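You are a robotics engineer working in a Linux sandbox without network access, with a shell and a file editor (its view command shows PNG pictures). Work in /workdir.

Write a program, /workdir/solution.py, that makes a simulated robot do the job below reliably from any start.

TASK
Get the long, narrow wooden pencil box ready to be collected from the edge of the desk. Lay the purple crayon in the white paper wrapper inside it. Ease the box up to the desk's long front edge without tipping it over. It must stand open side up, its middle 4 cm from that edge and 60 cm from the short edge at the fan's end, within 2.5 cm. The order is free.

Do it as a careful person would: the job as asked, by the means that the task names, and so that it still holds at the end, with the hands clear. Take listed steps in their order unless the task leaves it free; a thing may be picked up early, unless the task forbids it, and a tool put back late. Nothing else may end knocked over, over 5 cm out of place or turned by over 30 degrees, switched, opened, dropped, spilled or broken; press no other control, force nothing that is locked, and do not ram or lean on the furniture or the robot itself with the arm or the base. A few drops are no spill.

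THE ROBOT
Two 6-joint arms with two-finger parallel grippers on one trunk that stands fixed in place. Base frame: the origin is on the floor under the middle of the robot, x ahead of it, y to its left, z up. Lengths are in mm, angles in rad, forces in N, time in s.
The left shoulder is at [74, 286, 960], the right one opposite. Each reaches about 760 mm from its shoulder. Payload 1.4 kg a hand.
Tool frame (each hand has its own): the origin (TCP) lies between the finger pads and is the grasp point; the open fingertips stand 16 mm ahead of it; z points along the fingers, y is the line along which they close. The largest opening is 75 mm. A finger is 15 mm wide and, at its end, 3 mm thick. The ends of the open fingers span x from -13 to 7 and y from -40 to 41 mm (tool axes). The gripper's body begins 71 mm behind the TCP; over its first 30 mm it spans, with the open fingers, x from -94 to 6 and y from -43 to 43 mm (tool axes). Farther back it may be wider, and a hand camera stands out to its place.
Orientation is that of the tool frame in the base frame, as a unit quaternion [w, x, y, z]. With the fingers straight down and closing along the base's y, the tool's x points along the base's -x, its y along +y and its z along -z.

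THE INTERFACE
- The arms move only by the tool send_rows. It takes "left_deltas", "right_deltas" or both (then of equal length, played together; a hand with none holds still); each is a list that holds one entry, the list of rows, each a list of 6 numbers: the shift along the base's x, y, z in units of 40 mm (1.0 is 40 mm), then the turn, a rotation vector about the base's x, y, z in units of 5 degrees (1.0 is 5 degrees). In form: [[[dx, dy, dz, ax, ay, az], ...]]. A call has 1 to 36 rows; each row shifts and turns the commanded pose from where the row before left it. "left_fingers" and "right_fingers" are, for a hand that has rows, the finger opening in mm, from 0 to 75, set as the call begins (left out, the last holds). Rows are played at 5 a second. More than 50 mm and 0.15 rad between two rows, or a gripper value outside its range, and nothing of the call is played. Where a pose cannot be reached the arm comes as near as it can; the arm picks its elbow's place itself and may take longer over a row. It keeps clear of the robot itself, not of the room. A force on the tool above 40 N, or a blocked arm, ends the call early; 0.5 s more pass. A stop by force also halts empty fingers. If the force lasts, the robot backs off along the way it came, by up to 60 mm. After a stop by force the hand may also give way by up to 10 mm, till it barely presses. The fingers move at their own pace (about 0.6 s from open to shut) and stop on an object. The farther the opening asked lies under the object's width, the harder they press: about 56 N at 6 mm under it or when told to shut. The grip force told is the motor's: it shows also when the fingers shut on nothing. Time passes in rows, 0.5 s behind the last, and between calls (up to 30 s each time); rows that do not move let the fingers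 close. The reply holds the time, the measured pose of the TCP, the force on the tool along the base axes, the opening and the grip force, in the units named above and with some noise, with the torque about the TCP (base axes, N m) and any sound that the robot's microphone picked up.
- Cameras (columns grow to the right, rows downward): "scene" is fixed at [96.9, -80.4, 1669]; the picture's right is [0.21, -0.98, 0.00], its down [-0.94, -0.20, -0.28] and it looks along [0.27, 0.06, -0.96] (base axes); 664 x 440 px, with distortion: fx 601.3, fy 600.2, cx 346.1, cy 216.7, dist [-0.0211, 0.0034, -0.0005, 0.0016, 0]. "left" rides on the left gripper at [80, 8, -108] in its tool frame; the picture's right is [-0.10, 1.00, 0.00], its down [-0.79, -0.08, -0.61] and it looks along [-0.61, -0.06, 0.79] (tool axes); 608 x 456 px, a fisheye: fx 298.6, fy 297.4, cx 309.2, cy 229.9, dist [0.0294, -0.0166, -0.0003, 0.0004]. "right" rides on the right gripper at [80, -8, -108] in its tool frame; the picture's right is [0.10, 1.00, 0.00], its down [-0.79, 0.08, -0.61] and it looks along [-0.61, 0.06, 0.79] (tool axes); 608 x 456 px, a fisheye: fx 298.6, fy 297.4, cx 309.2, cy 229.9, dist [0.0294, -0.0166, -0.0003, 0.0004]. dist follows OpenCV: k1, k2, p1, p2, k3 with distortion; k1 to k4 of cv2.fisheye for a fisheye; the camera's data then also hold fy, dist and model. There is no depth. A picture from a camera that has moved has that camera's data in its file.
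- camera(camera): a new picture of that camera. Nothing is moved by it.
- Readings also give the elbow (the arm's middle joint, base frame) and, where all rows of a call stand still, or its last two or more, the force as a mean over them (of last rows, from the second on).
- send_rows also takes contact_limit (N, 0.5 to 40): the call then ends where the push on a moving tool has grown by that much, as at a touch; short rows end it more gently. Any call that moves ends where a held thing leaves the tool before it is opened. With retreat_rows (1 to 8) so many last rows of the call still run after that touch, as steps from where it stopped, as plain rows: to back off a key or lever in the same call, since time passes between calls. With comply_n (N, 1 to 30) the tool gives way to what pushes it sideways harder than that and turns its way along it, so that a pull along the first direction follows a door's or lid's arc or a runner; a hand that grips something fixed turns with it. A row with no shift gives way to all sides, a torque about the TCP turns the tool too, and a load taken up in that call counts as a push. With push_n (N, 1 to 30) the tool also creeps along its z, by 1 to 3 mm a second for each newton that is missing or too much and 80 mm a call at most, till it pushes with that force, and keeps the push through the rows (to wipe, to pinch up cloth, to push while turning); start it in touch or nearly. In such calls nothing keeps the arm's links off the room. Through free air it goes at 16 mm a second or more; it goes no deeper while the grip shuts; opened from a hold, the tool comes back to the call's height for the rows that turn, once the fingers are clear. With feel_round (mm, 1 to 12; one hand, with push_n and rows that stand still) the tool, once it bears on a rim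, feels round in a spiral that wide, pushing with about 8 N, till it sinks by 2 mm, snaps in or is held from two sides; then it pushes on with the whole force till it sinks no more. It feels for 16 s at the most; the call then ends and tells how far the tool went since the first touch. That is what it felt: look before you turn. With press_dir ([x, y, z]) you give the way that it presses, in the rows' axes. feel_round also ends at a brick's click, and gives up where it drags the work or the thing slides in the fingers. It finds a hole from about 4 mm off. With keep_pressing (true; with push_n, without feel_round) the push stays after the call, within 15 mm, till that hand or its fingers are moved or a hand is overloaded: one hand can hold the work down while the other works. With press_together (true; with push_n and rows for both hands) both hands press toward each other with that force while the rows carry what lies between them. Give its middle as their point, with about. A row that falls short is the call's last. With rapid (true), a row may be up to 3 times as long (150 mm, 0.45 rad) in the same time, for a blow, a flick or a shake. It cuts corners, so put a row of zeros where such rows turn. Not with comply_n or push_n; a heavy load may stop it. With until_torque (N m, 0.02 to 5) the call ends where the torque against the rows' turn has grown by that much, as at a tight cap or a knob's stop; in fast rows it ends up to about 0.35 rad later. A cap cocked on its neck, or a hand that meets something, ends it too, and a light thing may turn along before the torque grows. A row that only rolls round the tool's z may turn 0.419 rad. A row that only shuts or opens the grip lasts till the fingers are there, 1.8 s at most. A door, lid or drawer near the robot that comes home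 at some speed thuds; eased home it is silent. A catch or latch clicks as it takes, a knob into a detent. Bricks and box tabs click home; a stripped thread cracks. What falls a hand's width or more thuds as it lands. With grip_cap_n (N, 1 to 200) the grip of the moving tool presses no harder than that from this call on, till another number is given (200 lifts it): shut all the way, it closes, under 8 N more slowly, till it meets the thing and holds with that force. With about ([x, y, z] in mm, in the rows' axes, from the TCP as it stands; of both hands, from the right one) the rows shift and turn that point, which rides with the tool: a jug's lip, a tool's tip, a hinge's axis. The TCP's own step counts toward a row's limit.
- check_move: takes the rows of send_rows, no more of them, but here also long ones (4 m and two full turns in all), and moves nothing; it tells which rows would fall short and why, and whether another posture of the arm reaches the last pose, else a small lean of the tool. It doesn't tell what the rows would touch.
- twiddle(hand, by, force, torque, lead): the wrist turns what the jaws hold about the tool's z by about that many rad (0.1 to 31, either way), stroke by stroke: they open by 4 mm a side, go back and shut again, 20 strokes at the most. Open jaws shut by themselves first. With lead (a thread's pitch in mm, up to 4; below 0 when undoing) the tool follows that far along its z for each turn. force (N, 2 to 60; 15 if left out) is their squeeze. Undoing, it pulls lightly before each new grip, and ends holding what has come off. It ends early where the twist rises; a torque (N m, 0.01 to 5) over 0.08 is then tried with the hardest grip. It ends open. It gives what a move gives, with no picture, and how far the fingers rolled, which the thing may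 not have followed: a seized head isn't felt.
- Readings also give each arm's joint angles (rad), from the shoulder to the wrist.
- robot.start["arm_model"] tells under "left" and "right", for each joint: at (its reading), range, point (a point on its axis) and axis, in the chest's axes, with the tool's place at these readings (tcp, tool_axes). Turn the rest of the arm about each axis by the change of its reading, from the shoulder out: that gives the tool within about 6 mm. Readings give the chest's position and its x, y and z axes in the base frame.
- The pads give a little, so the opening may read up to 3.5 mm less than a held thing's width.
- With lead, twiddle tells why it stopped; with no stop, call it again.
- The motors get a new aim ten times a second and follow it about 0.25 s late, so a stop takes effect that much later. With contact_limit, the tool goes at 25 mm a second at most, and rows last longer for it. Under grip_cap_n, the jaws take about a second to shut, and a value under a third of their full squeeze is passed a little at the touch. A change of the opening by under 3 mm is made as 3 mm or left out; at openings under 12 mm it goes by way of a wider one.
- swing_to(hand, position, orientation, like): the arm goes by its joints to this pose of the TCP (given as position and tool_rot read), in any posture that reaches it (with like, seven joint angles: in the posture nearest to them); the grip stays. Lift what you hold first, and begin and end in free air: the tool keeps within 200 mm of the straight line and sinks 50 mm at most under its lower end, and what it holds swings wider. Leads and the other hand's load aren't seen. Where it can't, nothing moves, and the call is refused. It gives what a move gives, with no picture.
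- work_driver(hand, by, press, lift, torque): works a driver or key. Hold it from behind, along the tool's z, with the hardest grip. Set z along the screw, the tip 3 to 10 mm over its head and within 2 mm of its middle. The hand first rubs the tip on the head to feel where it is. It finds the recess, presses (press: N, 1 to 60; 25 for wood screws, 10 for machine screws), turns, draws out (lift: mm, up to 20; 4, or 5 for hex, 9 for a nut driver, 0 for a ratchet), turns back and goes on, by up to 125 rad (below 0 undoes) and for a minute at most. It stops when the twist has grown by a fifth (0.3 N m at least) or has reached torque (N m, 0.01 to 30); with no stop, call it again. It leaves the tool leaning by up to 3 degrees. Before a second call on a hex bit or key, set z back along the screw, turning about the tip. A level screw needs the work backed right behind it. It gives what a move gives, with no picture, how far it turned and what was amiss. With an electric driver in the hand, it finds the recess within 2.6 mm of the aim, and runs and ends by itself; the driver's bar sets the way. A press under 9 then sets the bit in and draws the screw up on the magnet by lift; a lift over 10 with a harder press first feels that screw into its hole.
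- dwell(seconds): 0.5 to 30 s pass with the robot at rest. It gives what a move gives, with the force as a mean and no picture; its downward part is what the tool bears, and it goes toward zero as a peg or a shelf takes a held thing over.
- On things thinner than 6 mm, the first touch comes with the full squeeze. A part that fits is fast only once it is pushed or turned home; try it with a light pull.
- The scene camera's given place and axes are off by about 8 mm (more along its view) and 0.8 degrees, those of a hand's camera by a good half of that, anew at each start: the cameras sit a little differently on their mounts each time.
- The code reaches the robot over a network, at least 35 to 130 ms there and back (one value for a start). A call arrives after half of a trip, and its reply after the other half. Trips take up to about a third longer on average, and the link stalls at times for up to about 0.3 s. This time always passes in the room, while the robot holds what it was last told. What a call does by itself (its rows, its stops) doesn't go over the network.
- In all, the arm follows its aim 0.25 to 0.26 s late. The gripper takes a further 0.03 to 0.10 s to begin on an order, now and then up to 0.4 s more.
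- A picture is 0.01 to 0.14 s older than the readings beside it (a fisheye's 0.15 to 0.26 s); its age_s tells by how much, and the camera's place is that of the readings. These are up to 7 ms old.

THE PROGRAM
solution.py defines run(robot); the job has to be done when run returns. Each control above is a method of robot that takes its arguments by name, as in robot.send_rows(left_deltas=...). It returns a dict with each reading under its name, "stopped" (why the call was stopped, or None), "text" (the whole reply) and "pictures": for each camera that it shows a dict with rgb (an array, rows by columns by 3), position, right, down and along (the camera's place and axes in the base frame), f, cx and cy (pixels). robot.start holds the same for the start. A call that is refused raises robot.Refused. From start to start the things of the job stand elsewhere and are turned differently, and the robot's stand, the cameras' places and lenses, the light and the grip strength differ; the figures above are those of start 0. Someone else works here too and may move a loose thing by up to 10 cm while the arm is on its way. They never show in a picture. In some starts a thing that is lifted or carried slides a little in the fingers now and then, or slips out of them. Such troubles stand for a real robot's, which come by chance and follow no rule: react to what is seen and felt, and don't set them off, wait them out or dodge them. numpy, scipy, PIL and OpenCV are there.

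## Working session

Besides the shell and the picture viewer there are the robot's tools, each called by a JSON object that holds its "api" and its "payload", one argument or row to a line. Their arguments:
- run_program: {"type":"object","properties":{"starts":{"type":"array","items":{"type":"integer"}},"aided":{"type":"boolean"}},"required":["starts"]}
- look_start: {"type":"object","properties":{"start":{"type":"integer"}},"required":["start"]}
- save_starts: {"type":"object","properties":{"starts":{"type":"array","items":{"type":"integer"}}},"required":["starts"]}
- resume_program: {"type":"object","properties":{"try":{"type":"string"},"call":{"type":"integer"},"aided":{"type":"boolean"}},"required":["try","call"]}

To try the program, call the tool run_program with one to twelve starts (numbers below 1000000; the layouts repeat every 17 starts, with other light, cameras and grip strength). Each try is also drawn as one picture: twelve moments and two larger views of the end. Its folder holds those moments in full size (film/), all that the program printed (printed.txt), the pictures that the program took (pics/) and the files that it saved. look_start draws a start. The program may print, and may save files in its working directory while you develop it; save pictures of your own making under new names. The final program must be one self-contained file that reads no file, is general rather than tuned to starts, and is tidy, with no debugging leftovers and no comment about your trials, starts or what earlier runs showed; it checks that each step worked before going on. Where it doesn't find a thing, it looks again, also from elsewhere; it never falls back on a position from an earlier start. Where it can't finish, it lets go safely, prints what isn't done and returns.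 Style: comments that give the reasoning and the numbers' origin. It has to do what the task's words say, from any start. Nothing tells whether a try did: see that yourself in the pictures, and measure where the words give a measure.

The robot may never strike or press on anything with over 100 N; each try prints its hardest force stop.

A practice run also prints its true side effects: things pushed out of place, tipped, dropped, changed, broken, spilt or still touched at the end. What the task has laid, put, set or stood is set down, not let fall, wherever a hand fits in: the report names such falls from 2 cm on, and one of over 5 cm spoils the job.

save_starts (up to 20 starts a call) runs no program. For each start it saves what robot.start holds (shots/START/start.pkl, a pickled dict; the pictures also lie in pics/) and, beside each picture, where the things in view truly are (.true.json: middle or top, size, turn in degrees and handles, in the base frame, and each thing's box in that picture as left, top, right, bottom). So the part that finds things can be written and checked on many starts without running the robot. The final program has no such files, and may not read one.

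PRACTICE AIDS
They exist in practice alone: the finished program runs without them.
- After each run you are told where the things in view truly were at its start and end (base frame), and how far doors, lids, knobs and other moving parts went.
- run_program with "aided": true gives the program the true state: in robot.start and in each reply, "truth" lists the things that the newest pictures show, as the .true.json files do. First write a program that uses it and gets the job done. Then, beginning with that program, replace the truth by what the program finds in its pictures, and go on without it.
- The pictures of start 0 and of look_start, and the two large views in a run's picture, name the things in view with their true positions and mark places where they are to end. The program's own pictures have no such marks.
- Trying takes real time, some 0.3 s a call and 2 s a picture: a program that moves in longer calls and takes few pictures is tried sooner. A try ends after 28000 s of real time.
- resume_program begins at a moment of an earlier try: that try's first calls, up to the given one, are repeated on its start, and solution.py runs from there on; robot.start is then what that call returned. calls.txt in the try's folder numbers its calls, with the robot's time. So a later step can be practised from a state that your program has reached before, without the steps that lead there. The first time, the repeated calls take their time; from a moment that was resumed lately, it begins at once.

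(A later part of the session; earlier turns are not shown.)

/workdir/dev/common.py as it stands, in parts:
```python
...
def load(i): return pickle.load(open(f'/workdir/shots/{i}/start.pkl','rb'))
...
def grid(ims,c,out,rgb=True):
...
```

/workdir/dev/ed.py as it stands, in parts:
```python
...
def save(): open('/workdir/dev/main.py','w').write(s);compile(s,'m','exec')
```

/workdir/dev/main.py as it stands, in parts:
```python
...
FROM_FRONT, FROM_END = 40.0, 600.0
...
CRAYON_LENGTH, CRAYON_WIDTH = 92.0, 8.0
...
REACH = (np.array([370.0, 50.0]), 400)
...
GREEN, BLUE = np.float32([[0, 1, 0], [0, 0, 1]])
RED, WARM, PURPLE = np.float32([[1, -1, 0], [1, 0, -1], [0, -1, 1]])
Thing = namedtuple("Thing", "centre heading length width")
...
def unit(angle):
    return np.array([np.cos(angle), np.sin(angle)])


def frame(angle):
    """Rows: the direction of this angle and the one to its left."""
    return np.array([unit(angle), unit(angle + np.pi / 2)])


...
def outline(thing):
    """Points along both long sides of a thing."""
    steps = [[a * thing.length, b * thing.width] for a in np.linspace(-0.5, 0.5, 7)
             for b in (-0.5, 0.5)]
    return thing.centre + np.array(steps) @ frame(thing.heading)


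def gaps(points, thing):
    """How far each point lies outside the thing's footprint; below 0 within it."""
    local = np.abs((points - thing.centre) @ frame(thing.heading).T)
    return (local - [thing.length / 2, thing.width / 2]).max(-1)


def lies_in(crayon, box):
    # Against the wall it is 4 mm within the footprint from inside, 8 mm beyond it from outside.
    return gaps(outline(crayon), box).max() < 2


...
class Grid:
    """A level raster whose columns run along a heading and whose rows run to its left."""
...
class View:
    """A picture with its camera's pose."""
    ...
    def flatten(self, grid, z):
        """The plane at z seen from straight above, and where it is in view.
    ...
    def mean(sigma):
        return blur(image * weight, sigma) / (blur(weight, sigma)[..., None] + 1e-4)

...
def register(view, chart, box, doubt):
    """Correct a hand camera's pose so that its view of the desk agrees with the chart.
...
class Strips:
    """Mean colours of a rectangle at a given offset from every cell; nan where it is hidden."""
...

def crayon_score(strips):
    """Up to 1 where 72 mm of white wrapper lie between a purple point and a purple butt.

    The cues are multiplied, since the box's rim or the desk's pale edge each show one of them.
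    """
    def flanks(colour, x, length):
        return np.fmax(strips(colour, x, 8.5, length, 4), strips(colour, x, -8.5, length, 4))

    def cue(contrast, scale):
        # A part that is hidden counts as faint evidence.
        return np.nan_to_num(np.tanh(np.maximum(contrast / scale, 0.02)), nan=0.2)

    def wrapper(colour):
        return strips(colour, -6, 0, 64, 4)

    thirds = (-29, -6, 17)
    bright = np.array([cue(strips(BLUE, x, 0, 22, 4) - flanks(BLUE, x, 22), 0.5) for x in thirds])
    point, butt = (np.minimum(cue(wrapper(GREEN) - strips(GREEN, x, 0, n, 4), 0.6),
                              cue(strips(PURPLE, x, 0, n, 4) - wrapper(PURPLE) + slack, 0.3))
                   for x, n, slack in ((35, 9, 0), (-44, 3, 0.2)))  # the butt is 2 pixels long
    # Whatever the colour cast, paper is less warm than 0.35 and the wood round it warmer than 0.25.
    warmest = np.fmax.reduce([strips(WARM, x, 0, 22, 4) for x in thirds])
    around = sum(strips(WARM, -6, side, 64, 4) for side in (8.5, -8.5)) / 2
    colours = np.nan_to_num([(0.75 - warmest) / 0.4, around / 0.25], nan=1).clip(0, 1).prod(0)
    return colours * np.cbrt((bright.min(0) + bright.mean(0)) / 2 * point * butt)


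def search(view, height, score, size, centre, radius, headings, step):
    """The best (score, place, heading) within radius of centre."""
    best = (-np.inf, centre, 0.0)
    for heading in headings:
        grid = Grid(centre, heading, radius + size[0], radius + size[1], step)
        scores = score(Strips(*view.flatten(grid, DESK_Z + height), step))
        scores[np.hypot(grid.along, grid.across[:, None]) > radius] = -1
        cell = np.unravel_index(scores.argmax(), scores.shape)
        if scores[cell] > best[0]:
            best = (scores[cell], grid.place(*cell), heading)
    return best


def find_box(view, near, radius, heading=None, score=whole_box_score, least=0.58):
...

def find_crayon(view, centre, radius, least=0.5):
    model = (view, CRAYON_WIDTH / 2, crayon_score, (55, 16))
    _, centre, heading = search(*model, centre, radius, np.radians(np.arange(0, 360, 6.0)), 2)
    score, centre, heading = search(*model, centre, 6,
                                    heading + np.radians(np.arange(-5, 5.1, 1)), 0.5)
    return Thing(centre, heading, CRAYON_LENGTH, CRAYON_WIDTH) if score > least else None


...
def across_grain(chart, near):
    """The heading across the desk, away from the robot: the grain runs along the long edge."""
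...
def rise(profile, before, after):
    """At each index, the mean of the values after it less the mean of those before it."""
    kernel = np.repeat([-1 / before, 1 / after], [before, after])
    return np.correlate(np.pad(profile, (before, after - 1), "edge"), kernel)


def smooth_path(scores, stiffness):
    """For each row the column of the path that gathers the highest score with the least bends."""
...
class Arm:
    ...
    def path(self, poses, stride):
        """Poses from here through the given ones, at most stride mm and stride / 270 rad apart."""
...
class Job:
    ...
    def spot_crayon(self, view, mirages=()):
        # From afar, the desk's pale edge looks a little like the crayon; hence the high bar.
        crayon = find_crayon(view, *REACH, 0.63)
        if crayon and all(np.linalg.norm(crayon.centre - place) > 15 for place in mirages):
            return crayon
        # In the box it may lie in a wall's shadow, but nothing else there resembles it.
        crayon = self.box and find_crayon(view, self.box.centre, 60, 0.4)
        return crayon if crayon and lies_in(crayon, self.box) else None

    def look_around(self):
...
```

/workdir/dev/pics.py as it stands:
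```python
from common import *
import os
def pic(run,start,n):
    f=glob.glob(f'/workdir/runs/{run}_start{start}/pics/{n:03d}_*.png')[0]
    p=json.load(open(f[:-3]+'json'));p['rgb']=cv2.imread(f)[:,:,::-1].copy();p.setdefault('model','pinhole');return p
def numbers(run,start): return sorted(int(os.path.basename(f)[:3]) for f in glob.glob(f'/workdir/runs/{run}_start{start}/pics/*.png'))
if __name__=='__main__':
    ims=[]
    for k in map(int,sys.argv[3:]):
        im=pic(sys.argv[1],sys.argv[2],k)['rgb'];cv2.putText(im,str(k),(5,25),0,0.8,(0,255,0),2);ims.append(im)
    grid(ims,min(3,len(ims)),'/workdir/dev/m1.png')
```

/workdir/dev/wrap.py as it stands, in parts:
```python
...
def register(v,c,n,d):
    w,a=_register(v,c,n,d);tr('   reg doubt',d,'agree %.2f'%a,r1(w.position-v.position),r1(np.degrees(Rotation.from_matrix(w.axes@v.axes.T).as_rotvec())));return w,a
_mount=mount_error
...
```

View /workdir/dev/m1.png

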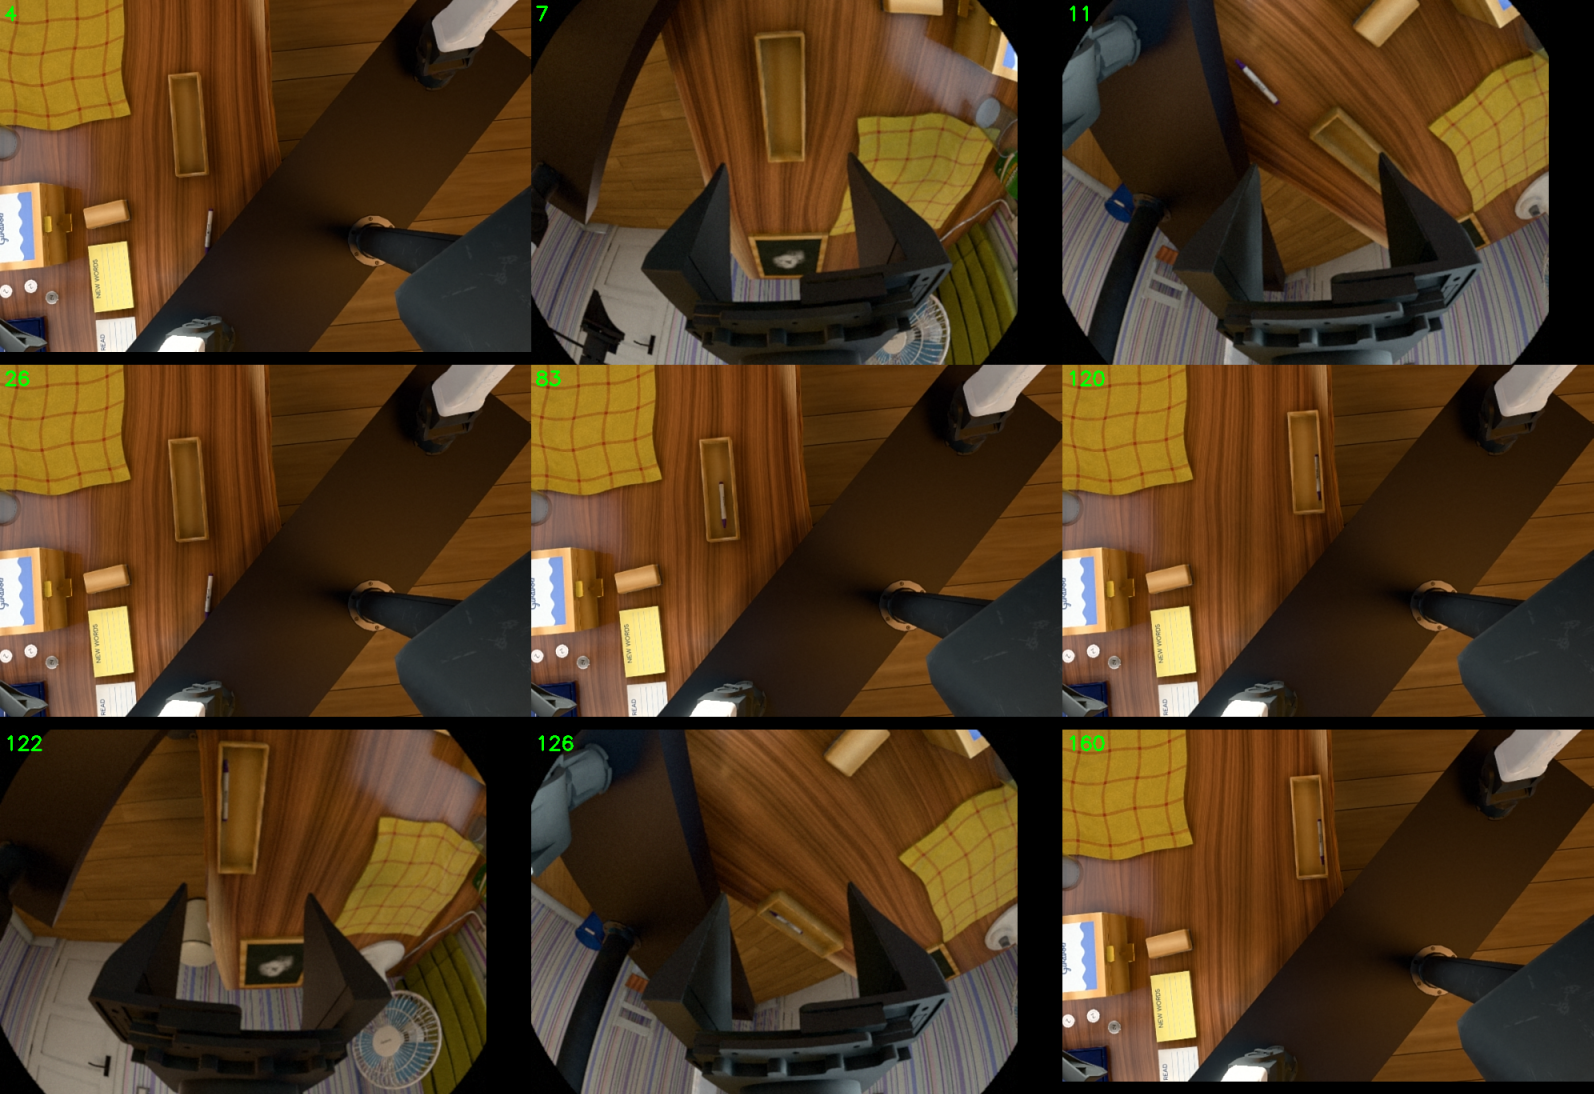

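```bash
cd /workdir/dev && cat > tin.py <<'E'
from pics import *
import main as M, re, os
from multiprocessing import Pool
def score(view,centre,radius):
    model=(view,M.CRAYON_WIDTH/2,M.crayon_score,(55,16))
    _,c,h=M.search(*model,centre,radius,np.radians(np.arange(0,360,6.0)),2)
    s,c,h=M.search(*model,c,6,h+np.radians(np.arange(-5,5.1,1)),0.5)
    return float(s),c,h
def one(a):
    run,st=a
    fs=sorted(glob.glob(f'/workdir/runs/{run}_start{st}/pics/*.png'))
    names=[os.path.basename(f)[:-4] for f in fs]
    out=f'{run} {st}:'
    for k,nm in enumerate(names):
        if nm.endswith('scene') and int(nm[:3])>60:
            v=M.View(pic_named(run,st,nm))
            b=M.find_box(v,*M.REACH)
            if not b: out+=f' {nm[:3]} nobox';continue
            s,c,h=score(v,b.centre,60)
            out+=f' {nm[:3]}={s:.2f}'
    tail=[n for n in names[::-1]]
    k=next(i for i,n in enumerate(tail) if n.endswith('scene'))
    return out+f'  looks after last scene: {k}'
def pic_named(run,st,nm):
    f=f'/workdir/runs/{run}_start{st}/pics/{nm}.png'
    p=json.load(open(f[:-3]+'json'));p['rgb']=cv2.imread(f)[:,:,::-1].copy();p.setdefault('model','pinhole');return p
if __name__=='__main__':
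    cv2.setNumThreads(1)
    A=[(d.split('/')[-1][:3],int(d.split('start')[-1])) for r in sys.argv[1:] for d in sorted(glob.glob(f'/workdir/runs/{r}_start*'))]
    with Pool(2) as P:
        for o in P.imap(one,A): print(o,flush=True)
E
OMP_NUM_THREADS=1 python tin.py 027 028
```

```text
027 408: 114=0.90 146=0.84  looks after last scene: 0
027 409: 083=0.94 123=0.42  looks after last scene: 0
027 410: 082=0.92 126=0.71  looks after last scene: 0
027 411: 085=0.83 122=0.82  looks after last scene: 0
027 412: 098=0.88 134=0.94  looks after last scene: 0
027 413: 075=0.94 118=0.96 148=0.93  looks after last scene: 0
027 414: 091=0.86 124=0.79  looks after last scene: 0
027 415: 081=0.94 119=0.91 148=0.95  looks after last scene: 0
027 416: 080=0.89 113=0.66  looks after last scene: 0
027 417: 079=0.96 118=0.95  looks after last scene: 0
027 418: 079=0.98 114=0.98  looks after last scene: 0
027 419: 082=0.88 116=0.73 143=0.62  looks after last scene: 0
028 420: 084=0.91 116=0.92  looks after last scene: 0
028 421: 083=0.96 118=0.95  looks after last scene: 0
028 422: 076=0.90 111=0.07  looks after last scene: 1
028 423: 081=0.97 112=0.90  looks after last scene: 0
028 424: 081=0.86 123=0.83  looks after last scene: 0
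028 515: 077=0.98 114=0.89 148=0.98  looks after last scene: 0
028 532: 083=0.60 120=0.00 160=0.21  looks after last scene: 1
028 617: 077=0.91 114=0.84 148=0.84  looks after last scene: 0
028 733: 090=0.20 096=0.20 102=0.19 143=0.33  looks after last scene: 1
028 848: 078=0.95 109=0.83  looks after last scene: 0
```

```bash
cd /workdir/dev && cat > t532.py <<'E'
from tin import *
ims=[]
for run,st,nms in (('028',532,['120_scene','122_right','126_left','160_scene','162_right']),('028',733,['102_scene','104_right','143_scene','145_right']),('028',422,['111_scene',os.path.basename(sorted(glob.glob('/workdir/runs/028_start422/pics/*.png'))[-1])[:-4]]),('027',409,['123_scene'])):
    for nm in nms:
        v=M.View(pic_named(run,st,nm))
        if nm.endswith('scene'):
            chart=v;b=M.find_box(v,*M.REACH);ag=0
        else:
            v,ag=M.register(v,chart,b,1.0)
        s,c,h=score(v,b.centre,60)
        cr=M.Thing(c,h,92,8)
        print(st,nm,'agree %.2f'%ag,'score %.2f'%s,'local',(M.frame(b.heading)@(c-b.centre)).round(),'in',M.lies_in(cr,b), 'gap %.1f'%M.gaps(M.outline(cr),b).max())
        g=M.Grid(b.centre,b.heading,125,50,0.5)
        im=np.exp(v.flatten(g,764)[0])-10
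        im=np.ascontiguousarray(np.clip(im*1.6,0,255).astype(np.uint8))
        cv2.putText(im,f'{st} {nm} {s:.2f}',(5,18),0,0.6,(0,255,0),2);ims.append(im)
grid(ims,3,'m1.png')
E
python t532.py
```

```text
532 120_scene agree 0.00 score 0.00 local [ 47. -46.] in False gap 49.3
532 122_right agree 0.39 score 0.33 local [-26. -20.] in True gap -5.7
532 126_left agree 0.40 score 0.69 local [-25. -24.] in True gap -1.2
532 160_scene agree 0.00 score 0.21 local [-28. -20.] in True gap -5.8
532 162_right agree 0.39 score 0.92 local [-26. -20.] in True gap -5.2
733 102_scene agree 0.00 score 0.19 local [-26.  22.] in True gap -3.9
733 104_right agree 0.25 score 0.90 local [-28.  22.] in True gap -3.4
733 143_scene agree 0.00 score 0.33 local [20. 19.] in True gap -6.3
733 145_right agree 0.26 score 0.80 local [29. 20.] in True gap -5.4
422 111_scene agree 0.00 score 0.07 local [-23.  36.] in False gap 14.1
422 113_right agree 0.56 score 0.47 local [-24. -17.] in True gap -8.2
409 123_scene agree 0.00 score 0.42 local [  1. -21.] in True gap -5.5
```

View /workdir/dev/m1.png

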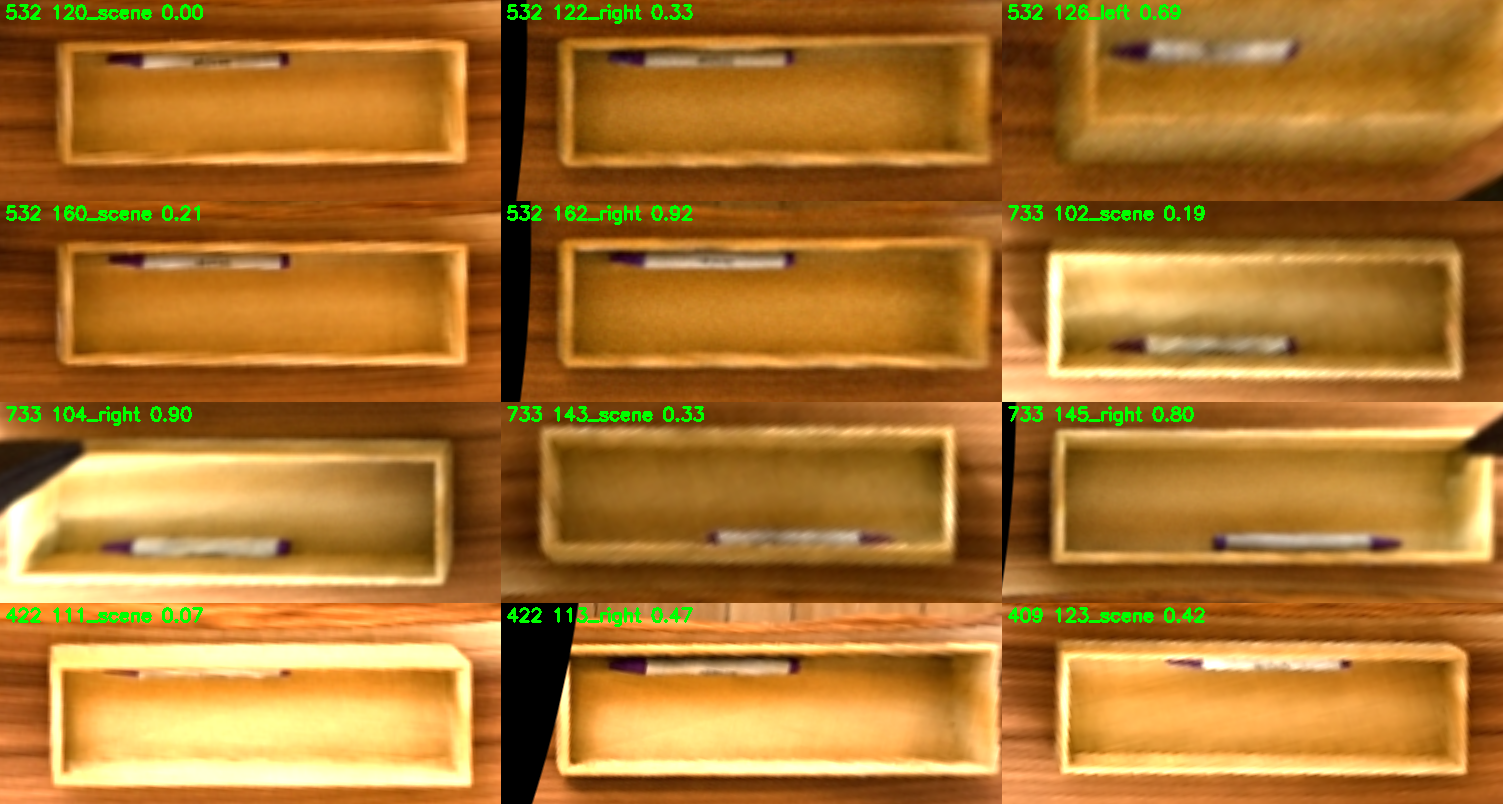

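```bash
cd /workdir/dev && ls -d ../runs/0{17,18,19,20,21,22,23,24,25,26,27,28}_start* | wc -l && cat > mkin.py <<'E'
from tin import *
def one(a):
    run,st=a;out=[]
    for f in sorted(glob.glob(f'/workdir/runs/{run}_start{st}/pics/*_scene.png')):
        nm=os.path.basename(f)[:-4]
        if nm.startswith('000'): continue
        try: v=M.View(pic_named(run,st,nm))
        except Exception as e: continue
        al=M.across_grain(v,M.REACH[0])+np.pi/2
        b=M.find_box(v,*M.REACH,al) or M.find_box(v,*M.REACH)
        if b: out.append((run,st,nm,tuple(b)))
    return out
if __name__=='__main__':
    cv2.setNumThreads(1)
    A=[(d.split('/')[-1][:3],int(d.split('start')[-1])) for r in '017 018 019 020 021 022 023 024 025 026 027 028'.split() for d in sorted(glob.glob(f'/workdir/runs/{r}_start*'))]
    with Pool(2) as P: R=sum(P.map(one,A),[])
    pickle.dump(R,open('inbox.pkl','wb'));print(len(R))
E
time OMP_NUM_THREADS=1 python mkin.py
```

```text
62
293ls: cannot access '../runs/019_start*': No such file or directory

real	1m59.370s
user	3m11.656s
sys	0m30.025s
```

```bash
cd /workdir/dev && cat > evin.py <<'E'
from tin import *
from main import WARM,GREEN,PURPLE
def cue(contrast, scale): return np.nan_to_num(np.tanh(np.maximum(contrast / scale, 0.02)), nan=0.2)
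def ends(strips):
    def wrapper(colour): return strips(colour, -6, 0, 64, 4)
    point, butt = (np.minimum(cue(wrapper(GREEN) - strips(GREEN, x, 0, n, 4), 0.6),
                              cue(strips(PURPLE, x, 0, n, 4) - wrapper(PURPLE) + slack, 0.3))
                   for x, n, slack in ((35, 9, 0), (-44, 3, 0.2)))
    return point*butt
def boxed(strips):
    w=[cue(np.fmin(strips(WARM,x,8.5,22,4),strips(WARM,x,-8.5,22,4))-strips(WARM,x,0,22,4),0.3) for x in (-29,-6,17)]
    return np.cbrt(np.min(w,0)*ends(strips))
def sc(view,centre,radius,f):
    model=(view,4,f,(55,16))
    _,c,h=M.search(*model,centre,radius,np.radians(np.arange(0,360,6.0)),2)
    s,c,h=M.search(*model,c,6,h+np.radians(np.arange(-5,5.1,1)),0.5)
    return float(s),M.Thing(c,h,92,8)
def one(a):
    run,st,nm,b=a;b=M.Thing(*b)
    v=M.View(pic_named(run,st,nm))
    o,co=sc(v,b.centre,60,M.crayon_score);n,cn=sc(v,b.centre,60,boxed)
    return run,st,nm,o,M.lies_in(co,b),n,M.lies_in(cn,b)
if __name__=='__main__':
    cv2.setNumThreads(1)
    with Pool(2) as P: R=P.map(one,pickle.load(open('inbox.pkl','rb')))
    pickle.dump(R,open('evin.pkl','wb'))
    pos=[r for r in R if (r[3]>0.4 and r[4]) or (r[5]>0.4 and r[6])]
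    neg=[r for r in R if r not in pos]
    print(len(pos),len(neg))
    print('weakest positives (new):');[print('  ',r[:3],'%.2f %s %.2f %s'%r[3:]) for r in sorted(pos,key=lambda r:r[5]*r[6])[:12]]
    print('weakest positives (old):');[print('  ',r[:3],'%.2f %s %.2f %s'%r[3:]) for r in sorted(pos,key=lambda r:r[3]*r[4])[:14]]
    print('strongest negatives (new):');[print('  ',r[:3],'%.2f %s %.2f %s'%r[3:]) for r in sorted(neg,key=lambda r:-r[5])[:14]]
    print('strongest negatives lying in (new):');[print('  ',r[:3],'%.2f %s %.2f %s'%r[3:]) for r in sorted(neg,key=lambda r:-r[5]*r[6])[:8]]
E
time OMP_NUM_THREADS=1 python evin.py
```

```text
128 165
weakest positives (new):
   ('028', 733, '143_scene') 0.33 True 0.51 True
   ('018', 138, '114_scene') 0.23 True 0.51 True
   ('027', 409, '123_scene') 0.41 True 0.56 True
   ('027', 419, '116_scene') 0.73 True 0.75 True
   ('027', 419, '143_scene') 0.62 True 0.77 True
   ('027', 414, '124_scene') 0.79 True 0.81 True
   ('027', 411, '122_scene') 0.82 True 0.82 True
   ('024', 2, '192_scene') 0.78 True 0.83 True
   ('028', 424, '123_scene') 0.83 True 0.84 True
   ('027', 411, '085_scene') 0.83 True 0.84 True
   ('017', 102, '114_scene') 0.84 True 0.84 True
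   ('023', 307, '147_scene') 0.82 True 0.84 True
weakest positives (old):
   ('028', 532, '120_scene') 0.00 False 0.94 True
   ('017', 107, '146_scene') 0.09 True 0.88 True
   ('017', 107, '115_scene') 0.14 True 0.87 True
   ('028', 532, '160_scene') 0.21 True 0.93 True
   ('018', 138, '114_scene') 0.23 True 0.51 True
   ('018', 141, '160_scene') 0.31 True 0.92 True
   ('028', 733, '143_scene') 0.33 True 0.51 True
   ('027', 409, '123_scene') 0.41 True 0.56 True
   ('028', 532, '083_scene') 0.60 True 0.85 True
   ('027', 419, '143_scene') 0.62 True 0.77 True
   ('027', 416, '113_scene') 0.66 True 0.85 True
   ('023', 302, '106_scene') 0.68 True 0.95 True
   ('023', 307, '118_scene') 0.69 True 0.86 True
   ('027', 410, '126_scene') 0.70 True 0.84 True
strongest negatives (new):
   ('025', 0, '075_scene') 0.98 False 0.99 False
   ('024', 0, '118_scene') 0.98 False 0.99 False
   ('024', 0, '093_scene') 0.98 False 0.99 False
   ('024', 0, '108_scene') 0.98 False 0.99 False
   ('024', 0, '082_scene') 0.98 False 0.99 False
   ('024', 0, '113_scene') 0.98 False 0.99 False
   ('024', 0, '103_scene') 0.98 False 0.99 False
   ('024', 0, '075_scene') 0.98 False 0.99 False
   ('025', 0, '107_scene') 0.99 False 0.99 False
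   ('025', 4, '069_scene') 0.87 False 0.89 False
   ('024', 1, '075_scene') 0.64 False 0.62 False
   ('018', 121, '018_scene') 0.03 False 0.37 False
   ('017', 102, '004_scene') 0.08 False 0.36 False
   ('017', 102, '019_scene') 0.09 False 0.36 False
strongest negatives lying in (new):
   ('028', 733, '096_scene') 0.22 True 0.35 True
   ('017', 106, '004_scene') 0.06 False 0.30 True
   ('017', 106, '019_scene') 0.06 False 0.30 True
   ('027', 416, '019_scene') 0.03 True 0.30 True
   ('027', 414, '004_scene') 0.13 True 0.28 True
   ('027', 416, '004_scene') 0.03 True 0.28 True
   ('028', 733, '102_scene') 0.20 True 0.27 True
   ('023', 308, '018_scene') 0.03 False 0.25 True
real	1m15.209s
user	2m26.061s
sys	0m0.745s
```

```bash
cd /workdir/dev && cat > evin2.py <<'E'
from evin import *
def one(a):
    run,st=a;out=[]
    names=[os.path.basename(f)[:-4] for f in sorted(glob.glob(f'/workdir/runs/{run}_start{st}/pics/*.png'))]
    chart=None
    for nm in names:
        if nm.startswith('000'): continue
        v=M.View(pic_named(run,st,nm))
        if nm.endswith('scene'):
            chart=v;b=BOX.get((run,st,nm));continue
        if not b or v.height<290: continue
        v,ag=M.register(v,chart,b,1.0)
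        if ag<0.15: continue
        o,co=sc(v,b.centre,60,M.crayon_score);n,cn=sc(v,b.centre,60,boxed)
        out.append((run,st,nm,o,M.lies_in(co,b),n,M.lies_in(cn,b)))
    return out
BOX={r[:3]:M.Thing(*r[3]) for r in pickle.load(open('inbox.pkl','rb'))}
if __name__=='__main__':
    cv2.setNumThreads(1)
    A=sorted({k[:2] for k in BOX if k[0] in ('017','018','027','028')})
    with Pool(2) as P: R=sum(P.map(one,A,1),[])
    print(len(R))
    for r in sorted(R,key=lambda r:-r[5])[:30]: print('  ',r[:3],'%.2f %s %.2f %s'%r[3:])
E
time OMP_NUM_THREADS=1 python evin2.py
```

```text
186
   ('018', 141, '162_right') 0.63 True 0.98 True
   ('028', 532, '162_right') 0.92 True 0.98 True
   ('028', 422, '113_right') 0.47 True 0.96 True
   ('017', 107, '117_right') 0.78 True 0.95 True
   ('028', 532, '122_right') 0.33 True 0.95 True
   ('018', 138, '116_right') 0.71 True 0.94 True
   ('017', 107, '148_right') 0.22 True 0.94 True
   ('028', 733, '104_right') 0.90 True 0.93 True
   ('028', 733, '145_right') 0.81 True 0.92 True
   ('028', 532, '126_left') 0.69 True 0.83 True
   ('017', 107, '152_left') 0.54 True 0.81 True
   ('027', 411, '013_right') 0.32 True 0.54 True
   ('028', 532, '011_left') 0.05 True 0.54 True
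   ('027', 415, '013_right') 0.12 False 0.46 False
   ('027', 415, '007_right') 0.06 False 0.37 True
   ('017', 104, '027_right') 0.10 False 0.36 False
   ('027', 409, '007_right') 0.06 False 0.36 True
   ('027', 412, '007_right') 0.12 False 0.33 True
   ('028', 424, '007_right') 0.17 False 0.33 False
   ('027', 415, '016_right') 0.06 False 0.32 False
   ('028', 420, '007_right') 0.00 False 0.32 True
   ('028', 423, '006_right') 0.06 False 0.32 True
   ('027', 419, '007_right') 0.27 True 0.31 True
   ('027', 408, '007_right') 0.11 False 0.31 False
   ('028', 424, '013_right') 0.08 False 0.31 True
   ('017', 106, '007_right') 0.12 False 0.31 True
   ('017', 105, '016_right') 0.06 False 0.30 False
   ('018', 141, '013_right') 0.10 False 0.30 False
   ('017', 102, '007_right') 0.10 False 0.29 True
   ('018', 14, '007_right') 0.09 False 0.29 True
real	7m58.872s
user	14m59.232s
sys	0m31.485s
```

```bash
cd /workdir/dev && cp main.py main_v22of22.py && cat ed.py && python - <<'E'
src=open('main.py').read()
a=src.index('def crayon_score(strips):');b=src.index('def search(view')
new='''def cue(contrast, scale):
    # A part that is hidden counts as faint evidence.
    return np.nan_to_num(np.tanh(np.maximum(contrast / scale, 0.02)), nan=0.2)


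def purple_ends(strips):
    """Up to 1 where 72 mm of wrapper lie between a darker, purple point and butt."""
    def wrapper(colour):
        return strips(colour, -6, 0, 64, 4)

    point, butt = (np.minimum(cue(wrapper(GREEN) - strips(GREEN, x, 0, n, 4), 0.6),
                              cue(strips(PURPLE, x, 0, n, 4) - wrapper(PURPLE) + slack, 0.3))
                   for x, n, slack in ((35, 9, 0), (-44, 3, 0.2)))  # the butt is 2 pixels long
    return point * butt


def wrapper_thirds(strips, colour):
    """The colour of each third of the wrapper, and of what lies on either side of it."""
    return [np.array([strips(colour, x, side, 22, 4) for x in (-29, -6, 17)])
            for side in (0, 8.5, -8.5)]


def crayon_score(strips):
    """Up to 1 for a bright white wrapper with purple ends.

    The cues are multiplied, since the box's rim or the desk's pale edge each show one of them.
    """
    paper, left, right = wrapper_thirds(strips, BLUE)
    bright = cue(paper - np.fmax(left, right), 0.5)
    # Whatever the colour cast, paper is less warm than 0.35 and the wood round it warmer than 0.25.
    warmest = np.fmax.reduce(wrapper_thirds(strips, WARM)[0])
    around = sum(strips(WARM, -6, side, 64, 4) for side in (8.5, -8.5)) / 2
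    colours = np.nan_to_num([(0.75 - warmest) / 0.4, around / 0.25], nan=1).clip(0, 1).prod(0)
    return colours * np.cbrt((bright.min(0) + bright.mean(0)) / 2 * purple_ends(strips))


def shaded_crayon_score(strips):
    """For the box's inside: in a wall's shadow the paper is no brighter, only less warm."""
    paper, left, right = wrapper_thirds(strips, WARM)
    return np.cbrt(cue(np.fmin(left, right) - paper, 0.3).min(0) * purple_ends(strips))


'''
src=src[:a]+new+src[b:]
def rep(x,y):
    global src
    assert src.count(x)==1,x
    src=src.replace(x,y)
rep('''def find_crayon(view, centre, radius, least=0.5):
    model = (view, CRAYON_WIDTH / 2, crayon_score, (55, 16))
    _, centre, heading = search(*model, centre, radius, np.radians(np.arange(0, 360, 6.0)), 2)
    score, centre, heading = search(*model, centre, 6,
                                    heading + np.radians(np.arange(-5, 5.1, 1)), 0.5)
    return Thing(centre, heading, CRAYON_LENGTH, CRAYON_WIDTH) if score > least else None
''','''def find_crayon(view, centre, radius, least=0.5, score=crayon_score):
    model = (view, CRAYON_WIDTH / 2, score, (55, 16))
    _, centre, heading = search(*model, centre, radius, np.radians(np.arange(0, 360, 6.0)), 2)
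    fit, centre, heading = search(*model, centre, 6,
                                  heading + np.radians(np.arange(-5, 5.1, 1)), 0.5)
    return Thing(centre, heading, CRAYON_LENGTH, CRAYON_WIDTH) if fit > least else None
''')
rep('''        if crayon and all(np.linalg.norm(crayon.centre - place) > 15 for place in mirages):
            return crayon
        # In the box it may lie in a wall's shadow, but nothing else there resembles it.
        crayon = self.box and find_crayon(view, self.box.centre, 60, 0.4)
        return crayon if crayon and lies_in(crayon, self.box) else None
''','''        if crayon and not self.off_desk(crayon) and all(
                np.linalg.norm(crayon.centre - place) > 15 for place in mirages):
            return crayon
        # An empty box's shadows reach about 0.5 on this score, a crayon in full view 0.8 or more.
        crayon = self.box and find_crayon(view, self.box.centre, 60, 0.7, shaded_crayon_score)
        return crayon if crayon and lies_in(crayon, self.box) else None

    def off_desk(self, thing):
        """Whether it shows beyond the front edge and its 20 mm waves, as a drawer's knob does."""
        return self.goal is not None and (
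            (self.goal - thing.centre) @ unit(self.inward) > FROM_FRONT + 20)
''')
open('main.py','w').write(src)
E
awk 'length>100' main.py; grep -n "\bcue\b" main.py; python -m pyflakes main.py 2>&1 | head
```

```text
s=open('/workdir/dev/main.py').read()
def rep(a,b):
    global s
    assert s.count(a)>=1,a
    s=s.replace(a,b)
def between(a,b,new):
    global s
    i=s.index(a);j=s.index(b,i);s=s[:i]+new+s[j:]
def save(): open('/workdir/dev/main.py','w').write(s);compile(s,'m','exec')
264:        steps = [map_coordinates(cue, outer, order=1) - map_coordinates(cue, inner, order=1)
265:                 for cue in cues]
404:    return sum(np.mean(cue, 0) for cue in box_cues(strips)) / 3
414:def cue(contrast, scale):
424:    point, butt = (np.minimum(cue(wrapper(GREEN) - strips(GREEN, x, 0, n, 4), 0.6),
425:                              cue(strips(PURPLE, x, 0, n, 4) - wrapper(PURPLE) + slack, 0.3))
442:    bright = cue(paper - np.fmax(left, right), 0.5)
453:    return np.cbrt(cue(np.fmin(left, right) - paper, 0.3).min(0) * purple_ends(strips))
python3.13: No module named pyflakes
```

```bash
cd /workdir/dev && python - <<'E'
from ed import *
rep('def cue(contrast, scale):','def evidence(contrast, scale):')
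rep('''    point, butt = (np.minimum(cue(wrapper(GREEN) - strips(GREEN, x, 0, n, 4), 0.6),
                              cue(strips(PURPLE, x, 0, n, 4) - wrapper(PURPLE) + slack, 0.3))''','''    point, butt = (np.minimum(evidence(wrapper(GREEN) - strips(GREEN, x, 0, n, 4), 0.6),
                              evidence(strips(PURPLE, x, 0, n, 4) - wrapper(PURPLE) + slack, 0.3))''')
rep('bright = cue(','bright = evidence(')
rep('np.cbrt(cue(','np.cbrt(evidence(')
rep('    # A part that is hidden counts as faint evidence.\n','    """Up to 1 for a contrast well over scale; a part that is hidden counts faintly."""\n')
save()
E
awk 'length>100' main.py
cat > chk.py <<'E'
from tin import *
import main_v22of22 as O, evin
for a in (('028',532,'120_scene'),('028',733,'090_scene'),('027',408,'019_scene'),('028',532,'011_left')):
    v=M.View(pic_named(*a))
    for h in (0.3,2.3):
        g=M.Grid(M.REACH[0],h,400,400,2);S=lambda:M.Strips(*v.flatten(g,764),2)
        print(a,np.abs(M.crayon_score(S())-O.crayon_score(S())).max(),np.abs(M.shaded_crayon_score(S())-evin.boxed(S())).max())
# how far the true front edge waves round the line 40 mm ahead of the goal
v=M.View(pic_named('027',410,'000_scene'))
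for run,st,goal,inw in (('027',410,(460,-120),0),('028',733,(460,-120),0),('027',412,(375,-78),45),('027',411,(410,-113),45)):
    nm=os.path.basename(sorted(glob.glob(f'/workdir/runs/{run}_start{st}/pics/*_scene.png'))[1])[:-4]
    v=M.View(pic_named(run,st,nm));inw=np.radians(inw)
    g=M.Grid(np.array(goal)-40*M.unit(inw)+100*M.frame(inw)[1],inw,60,320,1)
    image,free=v.flatten(g,760)
    pieces=np.where(free[...,None],image,np.nan)[:-1].reshape(32,20,-1,3).mean(1)
    paler,lr=(np.nan_to_num([M.rise(p@c,6,6) for p in pieces]) for c in (M.BLUE,-M.RED))
    steps=np.tanh(np.minimum(paler/0.5,lr/0.2).clip(0));path=M.smooth_path(steps,0.01)
    sh=steps[np.arange(32),path]>0.15
    x,y=g.across[10::20][sh],g.along[path][sh]
    r=y-np.polyval(np.polyfit(x,y,1),x);print(st,'wave',r.min().round(),r.max().round(),sh.sum())
E
python chk.py && cp main.py ../solution.py && wc -l ../solution.py
```

```text
('028', 532, '120_scene') 2.9802322e-08 0.0
('028', 532, '120_scene') 1.4901161e-08 0.0
('028', 733, '090_scene') 2.9802322e-08 0.0
('028', 733, '090_scene') 2.9802322e-08 0.0
('027', 408, '019_scene') 2.9802322e-08 0.0
('027', 408, '019_scene') 2.9802322e-08 0.0
('028', 532, '011_left') 2.9802322e-08 0.0
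('028', 532, '011_left') 2.9802322e-08 0.0
410 wave -6.0 4.0 32
733 wave -6.0 5.0 32
412 wave -5.0 4.0 24
411 wave -5.0 4.0 26
1221 ../solution.py
```

```bash
cd /workdir/dev && python - <<'E'
from ed import *
rep('''        """Whether it shows beyond the front edge and its 20 mm waves, as a drawer's knob does."""
''','''        """Whether it shows beyond the front edge, as the purple knob of a drawer below does."""
        # 20 mm allow for the edge's waves and for the error of measuring it.
''')
save()
E
awk 'length>100' main.py; cp main.py ../solution.py; sed -n 412,462p ../solution.py; grep -n -A18 "def spot_crayon" ../solution.py
```

```text
def evidence(contrast, scale):
    """Up to 1 for a contrast well over scale; a part that is hidden counts faintly."""
    return np.nan_to_num(np.tanh(np.maximum(contrast / scale, 0.02)), nan=0.2)


def purple_ends(strips):
    """Up to 1 where 72 mm of wrapper lie between a darker, purple point and butt."""
    def wrapper(colour):
        return strips(colour, -6, 0, 64, 4)

    point, butt = (np.minimum(evidence(wrapper(GREEN) - strips(GREEN, x, 0, n, 4), 0.6),
                              evidence(strips(PURPLE, x, 0, n, 4) - wrapper(PURPLE) + slack, 0.3))
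                   for x, n, slack in ((35, 9, 0), (-44, 3, 0.2)))  # the butt is 2 pixels long
    return point * butt


def wrapper_thirds(strips, colour):
    """The colour of each third of the wrapper, and of what lies on either side of it."""
    return [np.array([strips(colour, x, side, 22, 4) for x in (-29, -6, 17)])
            for side in (0, 8.5, -8.5)]


def crayon_score(strips):
    """Up to 1 for a bright white wrapper with purple ends.

    The cues are multiplied, since the box's rim or the desk's pale edge each show one of them.
    """
    paper, left, right = wrapper_thirds(strips, BLUE)
    bright = evidence(paper - np.fmax(left, right), 0.5)
    # Whatever the colour cast, paper is less warm than 0.35 and the wood round it warmer than 0.25.
    warmest = np.fmax.reduce(wrapper_thirds(strips, WARM)[0])
    around = sum(strips(WARM, -6, side, 64, 4) for side in (8.5, -8.5)) / 2
    colours = np.nan_to_num([(0.75 - warmest) / 0.4, around / 0.25], nan=1).clip(0, 1).prod(0)
    return colours * np.cbrt((bright.min(0) + bright.mean(0)) / 2 * purple_ends(strips))


def shaded_crayon_score(strips):
    """For the box's inside: in a wall's shadow the paper is no brighter, only less warm."""
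    paper, left, right = wrapper_thirds(strips, WARM)
    return np.cbrt(evidence(np.fmin(left, right) - paper, 0.3).min(0) * purple_ends(strips))


def search(view, height, score, size, centre, radius, headings, step):
    """The best (score, place, heading) within radius of centre."""
    best = (-np.inf, centre, 0.0)
    for heading in headings:
        grid = Grid(centre, heading, radius + size[0], radius + size[1], step)
        scores = score(Strips(*view.flatten(grid, DESK_Z + height), step))
        scores[np.hypot(grid.along, grid.across[:, None]) > radius] = -1
905:    def spot_crayon(self, view, mirages=()):
906-        # From afar, the desk's pale edge looks a little like the crayon; hence the high bar.
907-        crayon = find_crayon(view, *REACH, 0.63)
908-        if crayon and not self.off_desk(crayon) and all(
909-                np.linalg.norm(crayon.centre - place) > 15 for place in mirages):
910-            return crayon
911-        # An empty box's shadows reach about 0.5 on this score, a crayon in full view 0.8 or more.
912-        crayon = self.box and find_crayon(view, self.box.centre, 60, 0.7, shaded_crayon_score)
913-        return crayon if crayon and lies_in(crayon, self.box) else None
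914-
915-    def off_desk(self, thing):
916-        """Whether it shows beyond the front edge, as the purple knob of a drawer below does."""
917-        # 20 mm allow for the edge's waves and for the error of measuring it.
918-        return self.goal is not None and (
919-            (self.goal - thing.centre) @ unit(self.inward) > FROM_FRONT + 20)
920-
921-    def look_around(self):
922-        """Search with the hands' cameras, which see behind walls and under the robot's plate."""
923-        # First along the box, then along the plate's edge, then out over the desk.
```

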